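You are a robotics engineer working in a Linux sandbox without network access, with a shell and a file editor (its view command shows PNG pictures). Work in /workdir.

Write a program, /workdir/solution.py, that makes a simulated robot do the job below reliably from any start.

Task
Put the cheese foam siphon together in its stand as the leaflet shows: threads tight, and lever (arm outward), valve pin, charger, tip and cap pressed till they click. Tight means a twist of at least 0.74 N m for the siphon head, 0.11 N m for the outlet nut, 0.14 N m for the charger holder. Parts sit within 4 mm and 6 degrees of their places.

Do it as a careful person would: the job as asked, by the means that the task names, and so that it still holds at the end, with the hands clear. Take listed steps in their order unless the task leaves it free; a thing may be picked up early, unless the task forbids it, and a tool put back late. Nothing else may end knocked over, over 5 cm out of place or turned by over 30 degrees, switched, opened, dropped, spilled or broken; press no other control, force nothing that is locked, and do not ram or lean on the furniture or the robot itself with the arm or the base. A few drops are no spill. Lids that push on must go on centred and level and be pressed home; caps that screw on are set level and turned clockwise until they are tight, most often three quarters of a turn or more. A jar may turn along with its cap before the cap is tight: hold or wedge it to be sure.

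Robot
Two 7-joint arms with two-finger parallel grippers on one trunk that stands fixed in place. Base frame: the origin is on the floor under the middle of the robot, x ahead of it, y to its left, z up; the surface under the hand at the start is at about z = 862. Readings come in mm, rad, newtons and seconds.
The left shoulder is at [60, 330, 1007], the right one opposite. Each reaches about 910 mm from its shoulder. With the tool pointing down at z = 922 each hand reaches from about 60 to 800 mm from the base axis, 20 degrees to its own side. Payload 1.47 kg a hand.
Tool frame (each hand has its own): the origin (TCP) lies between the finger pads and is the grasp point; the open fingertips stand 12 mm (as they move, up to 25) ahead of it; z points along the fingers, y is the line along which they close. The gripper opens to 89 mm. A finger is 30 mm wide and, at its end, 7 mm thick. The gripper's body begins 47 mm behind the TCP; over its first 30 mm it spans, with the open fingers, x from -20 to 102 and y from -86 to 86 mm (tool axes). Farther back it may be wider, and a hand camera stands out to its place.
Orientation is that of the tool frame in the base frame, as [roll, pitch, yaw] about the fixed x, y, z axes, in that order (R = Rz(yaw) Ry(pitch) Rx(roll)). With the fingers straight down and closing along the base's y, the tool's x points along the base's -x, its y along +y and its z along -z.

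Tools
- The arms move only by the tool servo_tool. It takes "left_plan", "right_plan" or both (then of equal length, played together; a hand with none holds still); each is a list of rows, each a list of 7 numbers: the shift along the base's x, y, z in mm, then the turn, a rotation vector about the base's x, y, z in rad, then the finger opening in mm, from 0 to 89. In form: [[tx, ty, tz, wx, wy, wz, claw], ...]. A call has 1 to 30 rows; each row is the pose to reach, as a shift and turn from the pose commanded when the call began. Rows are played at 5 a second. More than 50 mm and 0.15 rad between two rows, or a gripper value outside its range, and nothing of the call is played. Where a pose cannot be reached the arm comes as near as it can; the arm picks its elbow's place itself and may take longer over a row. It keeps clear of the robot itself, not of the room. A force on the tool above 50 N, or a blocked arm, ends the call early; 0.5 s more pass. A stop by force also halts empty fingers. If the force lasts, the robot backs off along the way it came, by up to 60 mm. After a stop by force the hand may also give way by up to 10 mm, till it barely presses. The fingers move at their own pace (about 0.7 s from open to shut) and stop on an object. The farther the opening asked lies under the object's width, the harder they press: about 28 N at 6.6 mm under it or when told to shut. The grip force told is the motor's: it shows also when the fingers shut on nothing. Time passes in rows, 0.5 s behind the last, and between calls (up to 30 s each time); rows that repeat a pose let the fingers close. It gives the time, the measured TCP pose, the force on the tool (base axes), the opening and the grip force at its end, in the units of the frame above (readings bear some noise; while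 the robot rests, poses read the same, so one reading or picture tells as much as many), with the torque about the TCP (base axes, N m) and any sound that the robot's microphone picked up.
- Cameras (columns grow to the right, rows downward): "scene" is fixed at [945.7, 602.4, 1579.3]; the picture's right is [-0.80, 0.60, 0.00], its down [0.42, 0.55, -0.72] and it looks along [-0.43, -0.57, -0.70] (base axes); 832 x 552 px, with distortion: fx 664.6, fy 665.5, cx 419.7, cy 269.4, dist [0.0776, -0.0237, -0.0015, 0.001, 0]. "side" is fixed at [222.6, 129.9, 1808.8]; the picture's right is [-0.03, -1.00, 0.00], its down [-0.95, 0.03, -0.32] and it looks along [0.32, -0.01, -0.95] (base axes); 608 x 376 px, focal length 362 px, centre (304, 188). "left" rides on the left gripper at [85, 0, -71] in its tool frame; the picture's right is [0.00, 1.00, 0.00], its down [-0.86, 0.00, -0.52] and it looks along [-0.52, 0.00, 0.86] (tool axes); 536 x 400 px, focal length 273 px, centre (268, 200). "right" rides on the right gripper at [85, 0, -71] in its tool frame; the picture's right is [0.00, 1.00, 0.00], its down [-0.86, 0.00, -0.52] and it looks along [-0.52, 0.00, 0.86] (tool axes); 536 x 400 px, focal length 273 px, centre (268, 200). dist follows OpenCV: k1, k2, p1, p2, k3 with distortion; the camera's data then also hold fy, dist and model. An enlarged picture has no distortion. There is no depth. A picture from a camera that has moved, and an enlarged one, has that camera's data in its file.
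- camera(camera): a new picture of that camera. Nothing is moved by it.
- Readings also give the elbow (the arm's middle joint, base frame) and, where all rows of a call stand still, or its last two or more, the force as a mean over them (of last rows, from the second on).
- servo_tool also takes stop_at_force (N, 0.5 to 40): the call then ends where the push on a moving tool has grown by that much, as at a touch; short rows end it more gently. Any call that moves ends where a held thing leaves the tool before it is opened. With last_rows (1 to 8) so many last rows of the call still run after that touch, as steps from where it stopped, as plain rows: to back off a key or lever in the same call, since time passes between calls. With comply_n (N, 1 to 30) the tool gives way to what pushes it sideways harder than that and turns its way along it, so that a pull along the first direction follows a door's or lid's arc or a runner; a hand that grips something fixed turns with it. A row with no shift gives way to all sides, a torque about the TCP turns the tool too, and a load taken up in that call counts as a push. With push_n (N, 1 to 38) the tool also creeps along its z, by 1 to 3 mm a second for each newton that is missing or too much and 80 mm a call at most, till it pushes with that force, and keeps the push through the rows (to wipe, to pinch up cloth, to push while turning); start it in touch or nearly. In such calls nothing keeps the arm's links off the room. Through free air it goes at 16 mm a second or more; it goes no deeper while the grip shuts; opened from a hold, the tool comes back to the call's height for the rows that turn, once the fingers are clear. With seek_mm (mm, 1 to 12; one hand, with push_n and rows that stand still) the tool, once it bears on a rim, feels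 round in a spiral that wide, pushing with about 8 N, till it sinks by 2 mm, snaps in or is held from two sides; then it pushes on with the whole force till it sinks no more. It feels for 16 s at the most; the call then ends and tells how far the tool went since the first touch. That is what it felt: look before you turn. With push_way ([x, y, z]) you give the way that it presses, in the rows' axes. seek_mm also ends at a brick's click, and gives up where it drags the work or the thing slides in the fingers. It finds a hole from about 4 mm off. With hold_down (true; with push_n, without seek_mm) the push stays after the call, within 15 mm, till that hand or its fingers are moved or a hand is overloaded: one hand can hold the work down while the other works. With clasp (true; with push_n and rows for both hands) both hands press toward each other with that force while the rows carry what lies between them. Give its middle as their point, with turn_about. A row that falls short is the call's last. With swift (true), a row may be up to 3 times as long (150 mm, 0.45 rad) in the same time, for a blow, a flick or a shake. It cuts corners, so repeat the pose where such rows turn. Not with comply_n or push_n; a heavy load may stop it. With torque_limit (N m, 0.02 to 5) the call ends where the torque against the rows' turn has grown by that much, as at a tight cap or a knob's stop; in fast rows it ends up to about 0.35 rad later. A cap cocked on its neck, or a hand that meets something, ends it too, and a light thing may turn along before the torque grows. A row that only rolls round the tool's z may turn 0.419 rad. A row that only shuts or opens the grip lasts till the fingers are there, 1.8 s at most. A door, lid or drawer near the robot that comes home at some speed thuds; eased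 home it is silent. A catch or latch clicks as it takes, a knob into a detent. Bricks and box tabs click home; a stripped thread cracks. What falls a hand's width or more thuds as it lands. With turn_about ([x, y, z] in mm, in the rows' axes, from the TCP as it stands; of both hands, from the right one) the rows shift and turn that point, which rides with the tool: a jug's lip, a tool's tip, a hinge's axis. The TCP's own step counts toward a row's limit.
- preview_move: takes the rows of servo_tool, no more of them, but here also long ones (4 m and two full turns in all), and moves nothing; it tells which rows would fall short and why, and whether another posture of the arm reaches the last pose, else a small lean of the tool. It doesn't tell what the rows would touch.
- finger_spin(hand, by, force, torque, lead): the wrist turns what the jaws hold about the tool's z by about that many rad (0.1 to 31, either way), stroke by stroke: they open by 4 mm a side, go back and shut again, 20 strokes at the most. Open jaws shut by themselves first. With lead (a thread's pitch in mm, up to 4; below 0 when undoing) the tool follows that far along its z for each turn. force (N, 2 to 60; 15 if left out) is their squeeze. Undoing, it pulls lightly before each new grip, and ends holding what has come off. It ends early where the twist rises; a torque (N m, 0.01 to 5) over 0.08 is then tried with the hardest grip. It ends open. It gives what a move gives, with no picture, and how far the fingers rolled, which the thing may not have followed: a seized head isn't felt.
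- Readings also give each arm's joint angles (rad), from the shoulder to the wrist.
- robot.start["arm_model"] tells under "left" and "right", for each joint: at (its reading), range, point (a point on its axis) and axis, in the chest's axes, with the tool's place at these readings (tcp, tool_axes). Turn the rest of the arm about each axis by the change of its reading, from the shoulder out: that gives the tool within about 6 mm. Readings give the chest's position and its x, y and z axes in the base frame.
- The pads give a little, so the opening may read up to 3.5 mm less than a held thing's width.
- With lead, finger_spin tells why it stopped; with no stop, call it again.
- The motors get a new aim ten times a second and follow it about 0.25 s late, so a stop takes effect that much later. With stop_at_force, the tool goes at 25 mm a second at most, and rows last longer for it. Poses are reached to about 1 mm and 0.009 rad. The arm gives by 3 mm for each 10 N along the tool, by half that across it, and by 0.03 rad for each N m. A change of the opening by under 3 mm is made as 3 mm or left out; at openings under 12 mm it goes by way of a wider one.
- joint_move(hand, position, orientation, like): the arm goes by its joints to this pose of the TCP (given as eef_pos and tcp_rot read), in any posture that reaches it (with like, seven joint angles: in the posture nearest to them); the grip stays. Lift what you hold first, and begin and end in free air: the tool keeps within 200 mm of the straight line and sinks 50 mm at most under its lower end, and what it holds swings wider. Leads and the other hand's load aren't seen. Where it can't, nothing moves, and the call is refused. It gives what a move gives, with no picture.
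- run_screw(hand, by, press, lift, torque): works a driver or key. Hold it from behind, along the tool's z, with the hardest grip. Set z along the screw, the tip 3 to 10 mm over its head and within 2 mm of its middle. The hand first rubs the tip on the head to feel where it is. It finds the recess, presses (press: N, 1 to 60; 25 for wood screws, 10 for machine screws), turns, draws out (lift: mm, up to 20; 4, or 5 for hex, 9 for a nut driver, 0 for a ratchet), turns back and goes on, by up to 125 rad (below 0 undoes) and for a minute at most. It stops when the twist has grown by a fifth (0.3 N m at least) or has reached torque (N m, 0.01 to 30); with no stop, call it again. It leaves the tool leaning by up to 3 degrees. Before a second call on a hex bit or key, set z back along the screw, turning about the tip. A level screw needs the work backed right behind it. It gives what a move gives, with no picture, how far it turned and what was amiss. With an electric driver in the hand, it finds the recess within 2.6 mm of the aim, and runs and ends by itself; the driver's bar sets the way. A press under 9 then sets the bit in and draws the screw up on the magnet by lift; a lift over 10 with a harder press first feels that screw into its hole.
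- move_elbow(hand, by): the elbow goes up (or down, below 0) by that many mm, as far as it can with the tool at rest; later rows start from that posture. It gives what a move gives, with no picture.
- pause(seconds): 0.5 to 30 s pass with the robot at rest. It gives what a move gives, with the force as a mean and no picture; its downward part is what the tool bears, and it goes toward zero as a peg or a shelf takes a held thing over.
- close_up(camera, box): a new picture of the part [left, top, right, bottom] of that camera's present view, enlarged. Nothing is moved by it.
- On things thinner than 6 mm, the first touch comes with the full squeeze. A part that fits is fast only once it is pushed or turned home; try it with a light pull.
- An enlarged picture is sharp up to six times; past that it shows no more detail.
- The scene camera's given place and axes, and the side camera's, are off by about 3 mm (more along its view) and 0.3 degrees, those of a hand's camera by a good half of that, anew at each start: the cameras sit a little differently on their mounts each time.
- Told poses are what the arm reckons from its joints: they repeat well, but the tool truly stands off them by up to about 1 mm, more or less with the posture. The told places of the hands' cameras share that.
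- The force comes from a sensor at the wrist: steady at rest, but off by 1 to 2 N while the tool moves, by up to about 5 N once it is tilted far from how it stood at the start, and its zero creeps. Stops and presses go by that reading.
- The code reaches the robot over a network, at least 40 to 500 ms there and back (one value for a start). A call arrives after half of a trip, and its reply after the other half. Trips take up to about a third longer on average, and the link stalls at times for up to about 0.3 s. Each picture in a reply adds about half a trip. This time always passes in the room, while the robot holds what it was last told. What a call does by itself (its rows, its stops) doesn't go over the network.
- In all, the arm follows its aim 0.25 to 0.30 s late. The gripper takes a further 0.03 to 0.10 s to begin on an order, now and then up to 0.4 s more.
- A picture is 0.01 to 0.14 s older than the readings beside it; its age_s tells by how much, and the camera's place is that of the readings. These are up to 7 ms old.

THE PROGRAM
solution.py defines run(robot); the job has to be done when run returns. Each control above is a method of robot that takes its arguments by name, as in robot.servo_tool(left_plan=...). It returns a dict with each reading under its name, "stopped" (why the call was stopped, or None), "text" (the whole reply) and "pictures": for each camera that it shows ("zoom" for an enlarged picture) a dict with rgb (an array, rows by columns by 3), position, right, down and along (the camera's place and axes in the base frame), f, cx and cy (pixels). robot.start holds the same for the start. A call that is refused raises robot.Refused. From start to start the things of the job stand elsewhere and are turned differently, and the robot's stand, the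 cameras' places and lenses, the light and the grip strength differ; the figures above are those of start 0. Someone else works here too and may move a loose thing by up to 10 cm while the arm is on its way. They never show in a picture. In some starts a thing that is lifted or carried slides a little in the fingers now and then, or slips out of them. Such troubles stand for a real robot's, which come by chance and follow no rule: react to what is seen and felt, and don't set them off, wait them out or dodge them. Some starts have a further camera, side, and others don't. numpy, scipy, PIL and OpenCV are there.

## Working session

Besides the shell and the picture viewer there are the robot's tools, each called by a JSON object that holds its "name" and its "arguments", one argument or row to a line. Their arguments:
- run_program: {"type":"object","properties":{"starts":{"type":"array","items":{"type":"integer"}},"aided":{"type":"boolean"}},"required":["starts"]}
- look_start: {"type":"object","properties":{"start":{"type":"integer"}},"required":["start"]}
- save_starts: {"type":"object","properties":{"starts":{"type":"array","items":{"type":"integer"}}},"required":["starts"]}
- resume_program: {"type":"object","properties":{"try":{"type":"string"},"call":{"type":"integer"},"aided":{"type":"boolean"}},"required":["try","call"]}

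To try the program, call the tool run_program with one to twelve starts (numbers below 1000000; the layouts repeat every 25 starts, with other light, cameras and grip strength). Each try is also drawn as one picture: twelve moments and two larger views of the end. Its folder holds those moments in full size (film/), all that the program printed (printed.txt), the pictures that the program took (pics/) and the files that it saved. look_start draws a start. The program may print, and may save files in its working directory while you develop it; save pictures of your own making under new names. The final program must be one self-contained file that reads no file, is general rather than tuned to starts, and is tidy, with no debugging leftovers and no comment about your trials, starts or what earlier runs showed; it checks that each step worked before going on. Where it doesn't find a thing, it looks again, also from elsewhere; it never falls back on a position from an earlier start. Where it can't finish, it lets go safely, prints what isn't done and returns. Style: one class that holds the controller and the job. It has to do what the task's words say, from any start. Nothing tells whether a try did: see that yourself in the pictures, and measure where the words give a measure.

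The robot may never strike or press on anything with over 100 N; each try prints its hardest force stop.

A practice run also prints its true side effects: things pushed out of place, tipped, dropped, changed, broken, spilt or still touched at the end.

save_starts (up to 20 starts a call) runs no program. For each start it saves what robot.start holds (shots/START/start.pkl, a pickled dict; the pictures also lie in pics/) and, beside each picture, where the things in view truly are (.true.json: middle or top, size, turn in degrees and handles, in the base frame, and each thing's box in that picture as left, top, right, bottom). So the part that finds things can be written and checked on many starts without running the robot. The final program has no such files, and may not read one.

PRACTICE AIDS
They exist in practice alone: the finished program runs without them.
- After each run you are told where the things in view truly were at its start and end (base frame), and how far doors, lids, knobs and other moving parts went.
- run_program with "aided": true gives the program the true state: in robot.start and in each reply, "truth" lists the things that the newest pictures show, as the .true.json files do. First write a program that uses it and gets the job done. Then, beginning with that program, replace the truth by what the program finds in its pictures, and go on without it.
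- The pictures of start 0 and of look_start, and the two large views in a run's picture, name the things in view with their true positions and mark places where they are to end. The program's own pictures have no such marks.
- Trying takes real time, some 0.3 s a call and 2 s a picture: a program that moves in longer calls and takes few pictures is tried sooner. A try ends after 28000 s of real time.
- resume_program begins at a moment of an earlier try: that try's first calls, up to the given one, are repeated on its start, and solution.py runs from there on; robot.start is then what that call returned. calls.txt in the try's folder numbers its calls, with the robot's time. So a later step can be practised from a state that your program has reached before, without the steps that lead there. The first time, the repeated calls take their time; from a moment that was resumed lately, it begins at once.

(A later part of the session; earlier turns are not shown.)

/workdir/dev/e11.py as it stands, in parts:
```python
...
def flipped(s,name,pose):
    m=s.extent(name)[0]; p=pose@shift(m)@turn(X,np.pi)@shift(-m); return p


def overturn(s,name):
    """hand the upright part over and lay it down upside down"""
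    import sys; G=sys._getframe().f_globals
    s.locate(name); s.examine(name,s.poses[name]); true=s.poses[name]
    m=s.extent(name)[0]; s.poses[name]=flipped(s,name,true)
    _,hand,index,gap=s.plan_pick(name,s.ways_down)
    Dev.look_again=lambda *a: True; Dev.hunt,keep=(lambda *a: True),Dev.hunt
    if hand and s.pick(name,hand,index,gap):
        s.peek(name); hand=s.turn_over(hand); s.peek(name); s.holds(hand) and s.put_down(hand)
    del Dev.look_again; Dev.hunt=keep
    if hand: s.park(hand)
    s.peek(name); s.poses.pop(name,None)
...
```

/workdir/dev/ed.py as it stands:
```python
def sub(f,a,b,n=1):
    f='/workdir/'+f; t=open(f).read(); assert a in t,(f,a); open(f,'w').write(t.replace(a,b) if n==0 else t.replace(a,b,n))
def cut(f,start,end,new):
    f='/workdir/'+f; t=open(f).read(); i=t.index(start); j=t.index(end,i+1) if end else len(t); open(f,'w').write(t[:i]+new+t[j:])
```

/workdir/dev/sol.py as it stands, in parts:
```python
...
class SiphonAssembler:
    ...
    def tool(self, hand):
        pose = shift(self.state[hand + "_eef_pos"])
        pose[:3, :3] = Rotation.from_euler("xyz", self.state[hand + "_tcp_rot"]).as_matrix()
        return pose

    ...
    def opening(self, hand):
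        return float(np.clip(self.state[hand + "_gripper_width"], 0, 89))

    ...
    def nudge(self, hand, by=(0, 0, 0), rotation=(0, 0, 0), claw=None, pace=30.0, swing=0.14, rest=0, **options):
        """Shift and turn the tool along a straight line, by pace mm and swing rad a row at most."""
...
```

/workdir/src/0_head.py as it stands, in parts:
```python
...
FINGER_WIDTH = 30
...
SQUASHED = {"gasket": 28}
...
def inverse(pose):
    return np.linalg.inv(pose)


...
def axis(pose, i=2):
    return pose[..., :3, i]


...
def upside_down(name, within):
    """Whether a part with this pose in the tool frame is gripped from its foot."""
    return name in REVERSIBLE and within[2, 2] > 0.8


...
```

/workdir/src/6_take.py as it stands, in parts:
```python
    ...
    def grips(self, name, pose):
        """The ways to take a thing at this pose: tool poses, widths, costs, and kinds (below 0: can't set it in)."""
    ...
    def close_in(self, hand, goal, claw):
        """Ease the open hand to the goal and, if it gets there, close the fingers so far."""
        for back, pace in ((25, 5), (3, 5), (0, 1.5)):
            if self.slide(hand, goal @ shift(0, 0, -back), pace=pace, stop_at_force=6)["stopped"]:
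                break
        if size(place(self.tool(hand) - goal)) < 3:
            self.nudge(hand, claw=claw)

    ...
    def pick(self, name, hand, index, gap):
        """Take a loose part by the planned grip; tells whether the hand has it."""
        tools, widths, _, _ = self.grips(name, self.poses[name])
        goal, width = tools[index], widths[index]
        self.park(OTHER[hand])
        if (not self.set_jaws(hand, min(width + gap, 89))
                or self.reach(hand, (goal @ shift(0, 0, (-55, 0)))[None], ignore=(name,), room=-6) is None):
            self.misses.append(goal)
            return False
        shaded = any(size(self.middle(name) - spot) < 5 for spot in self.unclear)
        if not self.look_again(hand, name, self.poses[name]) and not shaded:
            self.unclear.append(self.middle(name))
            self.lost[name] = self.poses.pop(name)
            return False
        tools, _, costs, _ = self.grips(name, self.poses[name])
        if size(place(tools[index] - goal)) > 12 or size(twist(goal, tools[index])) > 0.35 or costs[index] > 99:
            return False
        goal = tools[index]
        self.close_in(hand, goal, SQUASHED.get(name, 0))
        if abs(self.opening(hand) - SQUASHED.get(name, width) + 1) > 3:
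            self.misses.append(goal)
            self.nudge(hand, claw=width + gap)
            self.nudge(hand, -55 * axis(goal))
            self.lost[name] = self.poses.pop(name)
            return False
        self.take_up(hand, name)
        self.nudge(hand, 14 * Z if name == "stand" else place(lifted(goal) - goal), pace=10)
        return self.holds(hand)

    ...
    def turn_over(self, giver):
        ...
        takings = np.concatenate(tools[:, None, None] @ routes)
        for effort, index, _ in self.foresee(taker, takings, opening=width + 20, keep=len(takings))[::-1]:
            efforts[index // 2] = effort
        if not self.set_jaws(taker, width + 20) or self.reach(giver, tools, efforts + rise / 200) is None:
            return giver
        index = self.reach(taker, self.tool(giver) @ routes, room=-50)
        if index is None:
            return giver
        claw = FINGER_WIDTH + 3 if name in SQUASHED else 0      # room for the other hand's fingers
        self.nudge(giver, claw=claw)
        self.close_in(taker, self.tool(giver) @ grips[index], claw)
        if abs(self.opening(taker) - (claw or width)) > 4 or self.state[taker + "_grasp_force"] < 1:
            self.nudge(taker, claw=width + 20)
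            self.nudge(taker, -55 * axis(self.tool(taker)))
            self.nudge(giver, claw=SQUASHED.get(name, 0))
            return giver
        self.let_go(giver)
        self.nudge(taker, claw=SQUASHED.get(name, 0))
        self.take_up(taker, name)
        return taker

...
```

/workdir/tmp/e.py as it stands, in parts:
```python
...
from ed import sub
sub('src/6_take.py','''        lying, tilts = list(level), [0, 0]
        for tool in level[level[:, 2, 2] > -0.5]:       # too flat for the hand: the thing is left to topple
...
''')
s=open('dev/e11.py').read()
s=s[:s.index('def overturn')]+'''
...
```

```bash
cd /workdir; R=$(ls -d runs/*_start239 | tail -1); echo $R; grep -v '^#' $R/printed.txt | cut -c1-150 | sed -n '24,70p'; grep -E '^#.*(turn_over|close_in<[^p])' $R/printed.txt | cut -c1-170 | head -40
```

```text
runs/046_start239
   seen gasket v14 worth 1.08 score 0.78 shown 1.00 [687.  219.7 869.4] err [2.  1.7 2.4] tilt 0/0
  > examine gasket True  
  > plan_pick gasket (np.float64(2.702472428618918), 'left', np.int64(17066), 16)  
  > pick gasket True  
      truth gasket [687.0, 219.0, 925.0] yaw 153.0 tilt 0 [920.0, 930.0]
  > turn_over gasket left  
      truth gasket [658.0, 56.0, 867.0] yaw 82.0 tilt 0 [862.0, 872.0]
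The gasket has slipped from the fingers.
      truth gasket [658.0, 56.0, 867.0] yaw 82.0 tilt 0 [862.0, 872.0]
=========== overturned
===== gasket call 274 real 124
   NOT seen gasket v15 worth 0.12 score 0.09 shown 1.00 [678.1  66.3 884.1] err [20.1 10.3 17.1] tilt 91/0
  > examine gasket None FAILED 
   NOT seen gasket v18 worth 1.12 score 0.81 shown 1.00 [659.   57.7 869.2] err [1.  1.7 2.2] tilt 1/0
   seen gasket v19 worth 1.09 score 0.78 shown 1.00 [658.8  57.3 869.5] err [0.8 1.3 2.5] tilt 0/0
  > examine gasket True  
   seen gasket v19 worth 1.09 score 0.78 shown 1.00 [658.8  57.3 869.5] err [0.8 1.3 2.5] tilt 0/0
  > hunt  True  
  > plan_pick gasket (np.float64(0.7375195305733818), 'left', np.int64(4065), 16)  
   seen gasket v20 worth 1.14 score 0.82 shown 1.00 [659.2  57.  868.4] err [1.2 1.  1.4] tilt 0/0
  > pick gasket True  
  > fetch gasket left  
   measure gasket [21, 22, 23] score 0.44 part moved [1.74 0.62 0.6 ] [ 0.   -0.01  0.03] siphon moved [-0.42 -1.57  0.56] [0.] offset [ -2.41  -1.21 
  > line_up gasket True  
  > lower gasket True  
      truth gasket [480.0, -25.0, 1023.0] yaw 64.0 tilt 1 [1017.0, 1028.0]
  > set_in gasket True  
   measure gasket [24, 25] score 0.55 part moved [-0.38  0.11  0.17] [ 0. -0.  0.] siphon moved [ 0.28  0.44 -0.05] [0.] offset [ 0.66  0.28 -0.22] [-
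  > sits gasket True  
      truth gasket [480.0, -27.0, 1018.0] yaw 60.0 tilt 0 [1013.0, 1023.0]
  > install gasket True  
      truth gasket [480.0, -27.0, 1018.0] yaw 60.0 tilt 0 [1013.0, 1023.0]
['stand', 'bottle', 'sieve', 'gasket']
      truth stand [481.0, -25.0, 881.0] yaw 158.0 tilt 0 [862.0, 900.0]
      truth bottle [481.0, -26.0, 942.0] yaw 42.0 tilt 0 [870.0, 1015.0]
      truth sieve [481.0, -27.0, 1010.0] yaw 46.0 tilt 0 [1001.0, 1019.0]
      truth gasket [480.0, -27.0, 1018.0] yaw 60.0 tilt 0 [1013.0, 1023.0]
      truth head [789.0, 159.0, 884.0] yaw 62.0 tilt 0 [862.0, 906.0]
      truth lever [455.0, -190.0, 870.0] yaw 143.0 tilt 111 [854.0, 887.0]
      truth pin [540.0, 201.0, 866.0] yaw 4.0 tilt 90 [862.0, 870.0]
      truth nut [378.0, -38.0, 873.0] yaw -112.0 tilt 90 [862.0, 884.0]
      truth charger [467.0, -103.0, 871.0] yaw 166.0 tilt 90 [862.0, 880.0]
      truth holder [484.0, -300.0, 875.0] yaw 36.0 tilt 90 [862.0, 889.0]
      truth tip [385.0, 60.0, 871.0] yaw 162.0 tilt 90 [862.0, 881.0]
      truth cap [610.0, -113.0, 871.0] yaw -54.0 tilt 0 [862.0, 880.0]
real 188 s, in calls 173 s, cpu 16 s, pictures 25, 299 MB
                                                                                                                                                      
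#256 t467 set_jaws<turn_over r 0,0,0 r0.00 c63 -> 367.6,-497.7,1157.6 F -0.4,-0.4,0.2 M 0.06,-0.06,0 w62.8 g0 (2s)
#257 t469 turn_over<overturn l jm [655. 178. 971.] q [-0.   0.7  0.   1.1  0.7  1.6 -1.4] 
#258 t471 turn_over<overturn l jm [683. 100. 992.] q [-0.   0.8  0.   1.4  1.5  1.6 -2.2] 
#259 t473 turn_over<overturn r jm [ 579. -238. 1084.] q [-0.2  0.2  0.1  1.6  0.8  1.5 -0.3] 
#260 t475 turn_over<overturn r jm [684.   1. 992.] q [ 0.1  0.8  0.   1.4  1.6  1.4 -0.6] 
#261 t477 turn_over<overturn l 0,0,0 r0.00 c33 -> 683.5,100.7,991.6 F -3.4,-1.1,-2.2 M -0.38,-0.11,0.49 w32.8 g0 (1s) heard: thud
#262 t480 close_in<turn_over r 0.6,31.1,-0.4 r0.00 c63 stop=6 -> 684.5,32,992.1 F 0.1,3,0.7 M -0.09,0.01,-0.01 w62.8 g0 (1s)
#263 t481 close_in<turn_over r -0.4,20.8,0 r0.01 c63 stop=6 -> 684.1,53.2,991.5 F -0.2,2.8,0.4 M -0.04,0.01,-0.04 w62.8 g0 (1s)
#264 t483 close_in<turn_over r 0,2.6,0.6 r0.00 c63 stop=6 -> 684.3,55.2,992.7 F -0.2,2.6,0.5 M -0.05,0.02,-0.05 w62.8 g0 (1s)
#265 t484 close_in<turn_over r 0,0,0 r0.00 c33 -> 684.4,55,992.6 F -0.1,2.5,0.4 M -0.05,0.01,-0.03 w32.8 g0 (1s)
#266 t485 turn_over<overturn r 0,0,0 r0.00 c63 -> 684.4,55,992.6 F -0.2,2.5,0.5 M -0.06,0.01,-0.04 w62.8 g0 (1s)
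#267 t486 turn_over<overturn r 0.1,-55,0.1 r0.00 c63 -> 683.5,1.1,992.9 F -0.3,3.5,0.5 M -0.08,0.01,-0.03 w62.8 g0 (1s)
#268 t488 turn_over<overturn l 0,0,0 r0.00 c28 -> 683.5,100.5,991.7 F -3.3,-0.9,-1.9 M -0.33,-0.1,0.48 w28.1 g0 (1s)
```

```bash
cd /workdir
python3 - <<'E'
import sys; sys.path.insert(0,'dev')
from ed import sub
sub('src/6_take.py','''        claw = FINGER_WIDTH + 3 if name in SQUASHED else 0      # room for the other hand's fingers
        self.nudge(giver, claw=claw)
        self.close_in(taker, self.tool(giver) @ grips[index], claw)
        if abs(self.opening(taker) - (claw or width)) > 4 or self.state[taker + "_grasp_force"] < 1:
            self.nudge(taker, claw=width + 20)
            self.nudge(taker, -55 * axis(self.tool(taker)))
            self.nudge(giver, claw=SQUASHED.get(name, 0))
            return giver
''','''        self.close_in(taker, self.tool(giver) @ grips[index], self.claw[giver])
        if abs(self.opening(taker) - self.gripped[giver]) > 4 or self.state[taker + "_grasp_force"] < 1:
            self.nudge(taker, claw=width + 20)
            self.nudge(taker, -55 * axis(self.tool(taker)))
            return giver
''')
sub('src/6_take.py','''        self.close_in(hand, goal, SQUASHED.get(name, 0))
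        if abs(self.opening(hand) - SQUASHED.get(name, width) + 1) > 3:
''','''        claw = SQUASHED.get(name, 0)
        if claw and upside_down(name, inverse(goal) @ self.poses[name]):
            claw = FINGER_WIDTH + 2         # leaves room for the other hand's fingers
        self.close_in(hand, goal, claw)
        if abs(self.opening(hand) - (claw or width) + 1) > 3:
''')
s=open('dev/e11.py').read()
s=s.replace("s.poses[name]=flipped(s,name,true)","s.poses[name]=flipped(s,name,true)")
open('dev/e11.py','w').write(s)
E
dev/mk e11; grep -h -A1 'lower<set_in.* c28' runs/0{2[2-9],3[0-9],4[0-9]}_*/printed.txt | grep -E '^#' | cut -c1-150 | tail -14
```

```text
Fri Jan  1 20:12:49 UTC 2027
#147 t271 lower<set_in l 0,0,-6.1 r0.00 c28 stop=4 -> 482.6,27.7,1044.4 F -1.2,0.1,2.7 M 0.05,-0.16,0.02 w29.3 g3 (3s)
#143 t288 lower<set_in r 0,0,-5.6 r0.00 c28 stop=4 -> 442.8,-0.1,1044 F 0.4,0.4,1.2 M -0.04,0.07,-0.01 w28.2 g4 (3s)
#155 t362 lower<set_in l 0,0,-5 r0.00 c28 stop=4 -> 409.1,-76.9,1044.4 F 0.2,0,0.5 M -0.01,0.01,0 w27.6 g4 (2s)
#138 t277 lower<set_in l 0,0,-5.9 r0.00 c28 stop=4 -> 410.9,-78.3,1043.7 F 0.1,0.7,2.2 M -0.02,0.01,0.01 w27.5 g4 (3s)
#174 t376 lower<set_in l 0,0,-5.1 r0.00 c28 stop=4 -> 478.4,-23.1,1044.8 F 0.5,-0.5,2.2 M -0.01,0,-0.02 w27.6 g3 (3s)
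#219 t427 lower<set_in r 0,0,-5.4 r0.00 c28 stop=4 -> 505.5,67.7,1044.5 F 0.1,0.1,0.9 M -0.04,0.03,0 w28.8 g4 (2s)
#252 t456 lower<set_in l 0,0,-5.5 r0.00 c28 stop=4 -> 446.4,-76,1044.5 F 0.3,0,1.8 M -0.03,0.01,0.02 w28.8 g2 (3s)
#135 t273 lower<set_in l 0,0,-5 r0.00 c28 stop=4 -> 515.6,-30,1045.2 F 0.8,0.3,-0.2 M -0.06,0.12,-0.01 w28.8 g3 (2s)
#175 t328 lower<set_in l 0,0,-4.8 r0.00 c28 stop=4 -> 407.6,-75.6,1044.3 F -0.1,0.4,0.6 M -0.02,0.01,0 w27.5 g4 (2s)
#183 t313 lower<set_in l 0,0,-5.5 r0.00 c28 stop=4 -> 501.1,52.5,1043.8 F -0.2,0.2,1 M -0.03,0.01,0.01 w29.2 g3 (3s)
#153 t270 lower<set_in r 0,0,-5 r0.00 c28 stop=4 -> 515.5,-79.7,1044.5 F -0.2,0.2,-0.1 M -0.03,-0.03,0 w29.1 g4 (2s)
#269 t482 lower<set_in l 0,0,-5.8 r0.00 c28 stop=4 -> 480.4,-24.9,1045.3 F -0.4,-1,0.5 M 0.17,-0.05,0.02 w29.2 g3 (2s)
#288 t505 lower<set_in l 0,0,-5.8 r0.00 c28 stop=4 -> 480.6,-24.9,1045.2 F 0.2,-1.1,1.3 M 0.17,0.04,0.01 w29.2 g3 (2s)
#320 t559 lower<set_in l 0,0,-5.6 r0.00 c28 stop=4 -> 473.7,-19.1,1045.3 F 0.3,-1.4,0.7 M 0.18,-0.06,0 w29.2 g3 (2s)
```

{"name": "resume_program", "arguments": {
  "try": "041_start239",
  "call": 185,
  "aided": true
}}

```text
start 239: the program crashed; ended at 362 s after 3 calls; force stops 0; side effects: none; picture: runs/047_start239/film.png
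truly, at the start (base frame, mm): siphon stand middle [575.0, 4.0, 881.0], turned 158.0 degrees; siphon bottle middle [708.0, 97.0, 934.0], turned 14.0 degrees; neck sieve middle [475.0, 110.0, 871.0], turned 63.0 degrees; head gasket middle [685.0, 216.0, 867.0], turned 152.0 degrees; siphon head middle [789.0, 159.0, 884.0], turned 62.0 degrees; siphon lever middle [455.0, -190.0, 870.0], turned 143.0 degrees; brass valve pin middle [540.0, 201.0, 866.0], turned 4.0 degrees; outlet nut middle [378.0, -38.0, 873.0], turned -112.0 degrees; gas charger middle [467.0, -103.0, 871.0], turned 166.0 degrees; charger holder middle [484.0, -300.0, 875.0], turned 36.0 degrees; foam tip middle [385.0, 60.0, 871.0], turned 162.0 degrees; tip cap middle [610.0, -113.0, 871.0], turned -54.0 degrees; small drying block middle [484.0, -208.0, 878.0], turned -134.0 degrees
truly, at the end (base frame, mm): 
Traceback (most recent call last):
  File "solution.py", line 2305, in run
    s=rebuild(robot,PARTS[:3])
  File "solution.py", line 2279, in rebuild
    s.built=list(built); s.done=list(built); s.site=place(s.poses['stand'])
                                                          ~~~~~~~^^^^^^^^^
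KeyError: 'stand'
```

```bash
cd /workdir; R=$(ls -d runs/*_start239 | tail -1); echo $R; grep -v '^#' $R/printed.txt | cut -c1-130 | sed -n '24,70p' | grep -v -E 'examine|truth [^g]'; grep -E '^#.*(turn_over|pick<)' $R/printed.txt | grep -v -E ' jm |stop=6' | cut -c1-170 | head -24
```

```text
runs/047_start239
```

```bash
cd /workdir; ls; cat dev/mk; wc -l src/*; ls dev; ls runs | tail -8
```

```text
__pycache__
dev
pics
runs
shots
solution.py
src
start0
tmp
#!/bin/bash
# mk [experiment [run call]]: build solution.py (with dev hooks if an experiment is named; with the saved state of run at call)
cd /workdir; cat src/*.py > dev/sol.py
if [ -n "$1" ]; then cat dev/sol.py dev/hook.py dev/$1.py > solution.py; else cp dev/sol.py solution.py; fi
if [ -n "$2" ]; then python3 -c "
import pickle,base64,zlib
print('SNAP=%r'%base64.b64encode(zlib.compress(pickle.load(open('runs/$2/snaps.pkl','rb'))[$3])))" >> solution.py; fi
cat dev/sol.py dev/hook.py > dev/soldev.py
python3 -m py_compile solution.py && date
   301 src/0_head.py
    66 src/1_init.py
   327 src/2_plan.py
   124 src/3_see.py
   172 src/4_fit.py
   327 src/5_find.py
   297 src/6_take.py
   248 src/7_set.py
   175 src/8_fasten.py
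   119 src/9_run.py
  2156 total
audit.py
auditall
brief
dry.py
dryall
e1.py
e10.py
e11.py
e2.py
e3.py
e4.py
e5.py
e6.py
e7.py
e8.py
e9.py
ed.py
expo.py
hook.py
lib0.py
log
mk
mont.py
off.py
picks.py
probe.py
probe2.py
rect.py
seq.py
show.py
sol.py
soldev.py
span
t202.py
t202b.py
t202c.py
t209.py
t212.py
t239.py
t24.py
t24b.py
t24c.py
t6.py
t_all.py
t_col.py
t_fing.py
t_fit.py
t_flip.py
t_flip2.py
t_guess.py
t_jm.py
t_meas.py
t_meas2.py
t_mount.py
t_odd.py
t_odd2.py
t_over.py
t_plan.py
t_ref.py
t_rz.py
t_sits.py
torq
yaws.py
041_start244
041_start245
042_start239
043_start239
044_start239
045_start239
046_start239
047_start239
```

```bash
cd /workdir; cat dev/hook.py; ls dev/e11* dev/exp* 2>/dev/null; cat dev/e11.py 2>/dev/null
```

```text
import time, pickle, traceback, sys
np.set_printoptions(precision=2,suppress=True,linewidth=170)
def truth_pose(n,t):
    c=np.array(t['centre'],float); a=np.radians(t['yaw']); H=t['size'][2]
    if n=='leaflet': return shift(c[0],c[1],850)@turn(Z,a+np.pi/2)@shift(-95.5,0,0)@turn(Y,LEAFLET_LEAN)
    if t['tilt']<30 and n!='lever': return shift(c-H/2*Z)@turn(Z,a)
    if n=='lever': return shift(c)@turn(Z,a-np.radians(22.5)+np.pi)@turn(X,-np.pi/2)@shift(-12.7,0,5)
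    a+={'nut':-np.pi/2,'pin':-np.pi/2,'charger':np.pi}.get(n,0)
    return shift(c)@turn(Z,a)@turn(Y,np.pi/2)@shift(0,0,-H/2)
class Dev(SiphonAssembler):
    verbose=False
    def __init__(s,robot):
        s.truth={}; s.snaps={}; s.n=0; s.calls=0; s.tag=''; s.t0=time.time(); s.tcall=0
        super().__init__(robot); s.jot(robot.start)
    def jot(s,r):
        for t in r.get('truth') or []:
            n=t['name'].split()[-1]; o=s.truth.get(n); s.truth[n]=t
            if o and n in getattr(s,'poses',{}) and size(np.subtract(o['centre'],t['centre']))>6 and size(s.middle(n)-t['centre'])>7: print('   MOVED',n,o['centre'],t['centre'],'tilt',t['tilt'],'call',s.calls)
    def tr(s,*names):
        for n in names:
            t=s.truth.get(n)
            if t: print('      truth',n,t['centre'],'yaw',t['yaw'],'tilt',t['tilt'],t['foot_top_z'])
    def snap(s):
        d={k:v for k,v in s.__dict__.items() if k not in('robot','state','cache','lenses','snaps')}
        d['lenses']={c:dict(p,rgb=p['rgb'].shape) for c,p in s.lenses.items()}
        d['state']={k:v for k,v in s.state.items() if k.startswith(HANDS)}
        s.snaps[s.calls]=pickle.dumps(d)
    @classmethod
    def resumed(c,robot):
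        import base64,zlib
        s=c.__new__(c); s.__dict__.update(pickle.loads(zlib.decompress(base64.b64decode(SNAP))))
        for p in s.lenses.values(): p['rgb']=np.zeros(p['rgb'],np.uint8)
        s.robot=robot; s.state=dict(robot.start); s.cache={}; s.snaps={}; s.t0=time.time(); s.tcall=0; s.jot(robot.start)
        return s
    def peek(s,*names):
        s.command('camera',camera='scene'); s.tr(*names)
    def measure(s,name,pose,spread,views):
        p=SEATS[name][0]; b=s.poses[p]; s.sc=[]; q,score=super().measure(name,pose,spread,views); sc=np.reshape(s.sc,(-1,2))[-len(views):]
        print('   measure',name,[v['id'] for v in views],'score %.2f'%np.sort(sc,0)[-2:].mean(0).min(),'part moved',s.middle(name,q)-s.middle(name,pose),twist(pose,q),'siphon moved',place(s.poses[p]-b),twist(b,s.poses[p])[2:],'offset',*s.offset(name,q),s.err(name,q),s.err(p,s.poses[p]),*sc.T)
        return q,score
    sc=[]
    def sight(s,*a):
        g=super().sight(*a); s.sc=s.sc[-20:]+[g['score']]; return g
    def gather(s,hand,name,*a):
        s.tag='set'+name; return super().gather(hand,name,*a)
    def command(s,control,**k):
        s.snap(); t=time.time(); s.calls+=1
        try: r=super().command(control,**k)
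        except s.robot.Refused as e:
            print('#%d REFUSED'%s.calls,control,k.get('hand'),np.array(k.get('position',0)),e); s.calls-=1; raise
        s.jot(r); s.tcall+=time.time()-t
        if control in('camera','close_up'):
            if 'heard' in r['text']: print('#%d'%s.calls,control,re.findall('heard.*',r['text']))
            return r
        h=k.get('hand') or ('left' if 'left_plan' in k else 'right')
        extra=[l[:230] for l in r['text'].split('\n') if not l.startswith(('clock','chest','left_','right_','left joints allow','right joints allow'))]
        f=sys._getframe(1); who=[]
        while f and len(who)<3:
            if f.f_code.co_name not in('nudge','slide','swing','<genexpr>','reach','command','wrapper'): who.append(f.f_code.co_name)
            f=f.f_back
        o={a:(round(b,2) if isinstance(b,float) else b) for a,b in k.items() if not a.endswith('plan') and a not in('like','position','orientation','hand','push_way','turn_about')}
        if control=='joint_move':
            d=abs(s.joints(h)-k['like']).max()
            print('#%d t%.0f %s %s jm'%(s.calls,r['clock'],'<'.join(who[:2]),h[0]),np.array(k['position']).round(),'q',s.joints(h).round(1),'DEV %.2f'%d if d>0.25 else '',*extra)
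        else:
            F=lambda v,d=1:','.join('%g'%(round(float(x),d)+0) for x in v)
            row=k[h+'_plan'][-1] if control=='servo_tool' else None
            print('#%d t%.0f %s %s'%(s.calls,r['clock'],'<'.join(who[:2]),h[0]),'%s r%.2f c%.0f'%(F(row[:3]),size(np.array(row[3:6])),row[6]) if row else control,*['%s=%s'%(a[:4],b) for a,b in o.items()],'->',F(r[h+'_eef_pos']),'F',F(r[h+'_contact_force']),'M',F(r[h+'_ft_torque'],2),'w%g g%.0f'%(r[h+'_gripper_width'],r[h+'_grasp_force']),'(%.0fs)'%(time.time()-t),*[e.replace('the force on the tool changed by as much as was asked','touch').replace("; the commanded pose now lies on the row's line, as far along as the tool got",'') for e in extra])
        return r
    def develop(s,camera,picture):
        v=super().develop(camera,picture); s.n+=1; v['id']=s.n
        d=dict(v,truth=dict(s.truth),poses=dict(s.poses),held=dict(s.held),mat=s.mat,built=list(s.built),mount_error=dict(s.mount_error),mat_colour=dict(s.mat_colour))
        d['rgb']=cv2.imencode('.png',v['rgb'])[1]
        pickle.dump(d,open('v%03d_%s_%s.pkl'%(s.n,camera,s.tag),'wb'))
        return v
    def err(s,n,pose):
        t=s.truth.get(n)
        if not t: return ''
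        c=carry(pose,np.array([12.3,0,-5.3]) if n=='lever' else np.array([0,0,162.]) if n=='leaflet' else t['size'][2]/2*Z)
        return 'err %s tilt %.0f/%d'%((c-t['centre']).round(1),np.degrees(np.arccos(np.clip(pose[2,2],-1,1))),t['tilt'])
    def note(s,g,n):
        ok=super().note(g,n)
        if 'pose' not in g: print('   NOT seen',g); return ok
        print('   seen' if ok else '   NOT seen',g['name'],'v%s'%g.get('view',{}).get('id'),'worth %.2f score %.2f shown %.2f'%(g['worth'],g['score'],g['shown']),s.middle(g['name'],g['pose']).round(1),s.err(g['name'],g['pose']))
        return ok
    def close_look(s,c,n,p):
        s.tag=n; return super().close_look(c,n,p)
    def scan(s,c):
        s.tag='scan'; return super().scan(c)
for _m in 'work move_stand point_lever install relay put_down fetch pick line_up lower set_in screw press sits hunt calibrate turn_siphon examine plan_pick steady crown turn_over'.split():
    def wrapper(s,*a,_m=_m):
        if _m in('install','relay'): print('=====' if _m=='install' else '~~~~~',a[0],'call',s.calls,'real %.0f'%(time.time()-s.t0))
        n=a[0] if a and isinstance(a[0],str) else ''
        if n in HANDS and s.held[n]: n=s.held[n][0]
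        try: r=getattr(SiphonAssembler,_m)(s,*a)
        except Exception:
            if _m=='work': traceback.print_exc(file=sys.stdout)
            raise
        if _m=='work': return
        if _m!='plan_pick' or sys._getframe(1).f_code.co_name!='put_down': print('  >',_m,n,bool(r) if isinstance(r,dict) else r,'FAILED' if not r else '',s.mount_error[n] if _m=='calibrate' else '')
        if _m in('lower','sits','press','put_down'): s.peek(n)
        return r
    setattr(Dev,_m,wrapper)
def finish(s):
    s.snap(); pickle.dump(s.snaps,open('snaps.pkl','wb'))
    import resource; print('real %.0f s, in calls %.0f s, cpu %.0f s, pictures %d, %d MB'%(time.time()-s.t0,s.tcall,time.process_time(),s.n,resource.getrusage(0).ru_maxrss/1000)); print(' '*2400)
dev/e11.py
dev/expo.py
ARM={'left': {'at': [1.17251, -0.41207, -0.44855, 1.68546, -0.18064, 1.82719, -2.43072], 'range': [[-3.05433, 3.05433], [-2.02458, 2.05949], [-3.05433, 3.05433], [-0.05236, 3.15905], [-3.05433, 3.05433], [-1.65806, 3.10669], [-3.05433, 3.05433]], 'point': [[60.0, 330.0, 0.0], [60.0, 330.0, 0.0], [14.5, 438.2, 268.5], [52.3, 407.0, 287.4], [297.7, 214.0, 448.0], [297.7, 214.0, 448.0], [355.3, 164.4, 351.0]], 'axis': [[0.0, 0.0, -1.0], [0.9217, 0.3879, 0.0], [0.1553, -0.3691, -0.9163], [0.6765, 0.7157, -0.1736], [-0.7329, 0.6312, -0.2536], [0.6526, 0.7577, 0.0001], [0.0, -0.0001, 1.0]], 'slides': [False, False, False, False, False, False, False], 'tcp': [355.3, 164.4, 201.2], 'tool_axes': [[-1.0, 0.0, 0.0], [0.0, 1.0, 0.0001], [0.0, 0.0001, -1.0]]}, 'right': {'at': [1.04493, -0.31433, -0.35186, 1.78547, -0.10594, 1.65195, -2.44259], 'range': [[-3.05433, 3.05433], [-2.02458, 2.05949], [-3.05433, 3.05433], [-0.05236, 3.15905], [-3.05433, 3.05433], [-1.65806, 3.10669], [-3.05433, 3.05433]], 'point': [[60.0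, -330.0, 0.0], [60.0, -330.0, 0.0], [14.5, -408.4, 278.6], [53.7, -376.9, 293.9], [315.3, -167.3, 398.5], [315.3, -167.3, 398.5], [373.3, -118.2, 301.5]], 'axis': [[0.0, 0.0, 1.0], [-0.8649, 0.5019, 0.0], [-0.1552, -0.2675, 0.951], [-0.6475, 0.7546, 0.1066], [0.7621, 0.6424, 0.0811], [-0.6446, 0.7645, 0.0013], [-0.0008, 0.001, -1.0]], 'slides': [False, False, False, False, False, False, False], 'tcp': [373.2, -118.0, 151.7], 'tool_axes': [[-1.0, -0.0014, 0.0008], [-0.0014, 1.0, 0.001], [-0.0008, 0.001, -1.0]]}}

def rebuild(robot,built):
    st=dict(robot.start); st['arm_model']=ARM; rs={c:robot.camera(camera=c) for c in ('scene',*HANDS)}
    st.update(rs['right']); st['pictures']={c:r['pictures'][c] for c,r in rs.items()}
    class R:
        start=st; Refused=robot.Refused
        def __getattr__(s,k): return getattr(robot,k)
    s=Dev(R()); s.calls=robot_calls+3
    for r in rs.values(): s.jot(r)
    s.claw={h:s.opening(h) for h in HANDS}
    s.find_mat([s.develop(c,s.lenses[c]) for c in ('scene',*HANDS)])
    for n,t in s.truth.items():
        if n in (*PARTS,'block','leaflet'): s.poses[n]=truth_pose(n,t)
    s.tr(*s.truth)
    s.built=list(built); s.done=list(built); s.site=place(s.poses['stand'])
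    for h in HANDS:
        s.park(OTHER[h]); s.overlook(h,carry(s.mat,np.array([0,165*np.sign(s.shoulder[h][1]),0]))); s.scan(h)
    for h in HANDS:
        s.park(OTHER[h]); s.calibrate(h)
    for n in built[1:]: s.poses[n]=s.seat(n)
    return s
robot_calls=185

def flipped(s,name,pose):
    m=s.extent(name)[0]; p=pose@shift(m)@turn(X,np.pi)@shift(-m); return p


def overturn(s,name):
    """hand the upright part over and lay it down upside down"""
    import sys; G=sys._getframe().f_globals
    s.locate(name); s.examine(name,s.poses[name]); true=s.poses[name]
    m=s.extent(name)[0]; s.poses[name]=flipped(s,name,true)
    _,hand,index,gap=s.plan_pick(name,s.ways_down)
    Dev.look_again=lambda *a: True; Dev.hunt,keep=(lambda *a: True),Dev.hunt
    if hand and s.pick(name,hand,index,gap):
        s.peek(name); hand=s.turn_over(hand); s.peek(name); s.holds(hand) and s.put_down(hand)
    del Dev.look_again; Dev.hunt=keep
    if hand: s.park(hand)
    s.peek(name); s.poses.pop(name,None)
def run(robot):
    s=rebuild(robot,PARTS[:3])
    try:
        overturn(s,'gasket'); print('=========== overturned')
        s.done+=itertools.takewhile(s.install,('gasket',)); s.peek('gasket')
        s.withdraw(); print(s.done); s.peek(*PARTS)
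    except Exception: traceback.print_exc(file=sys.stdout)
    finish(s)
```

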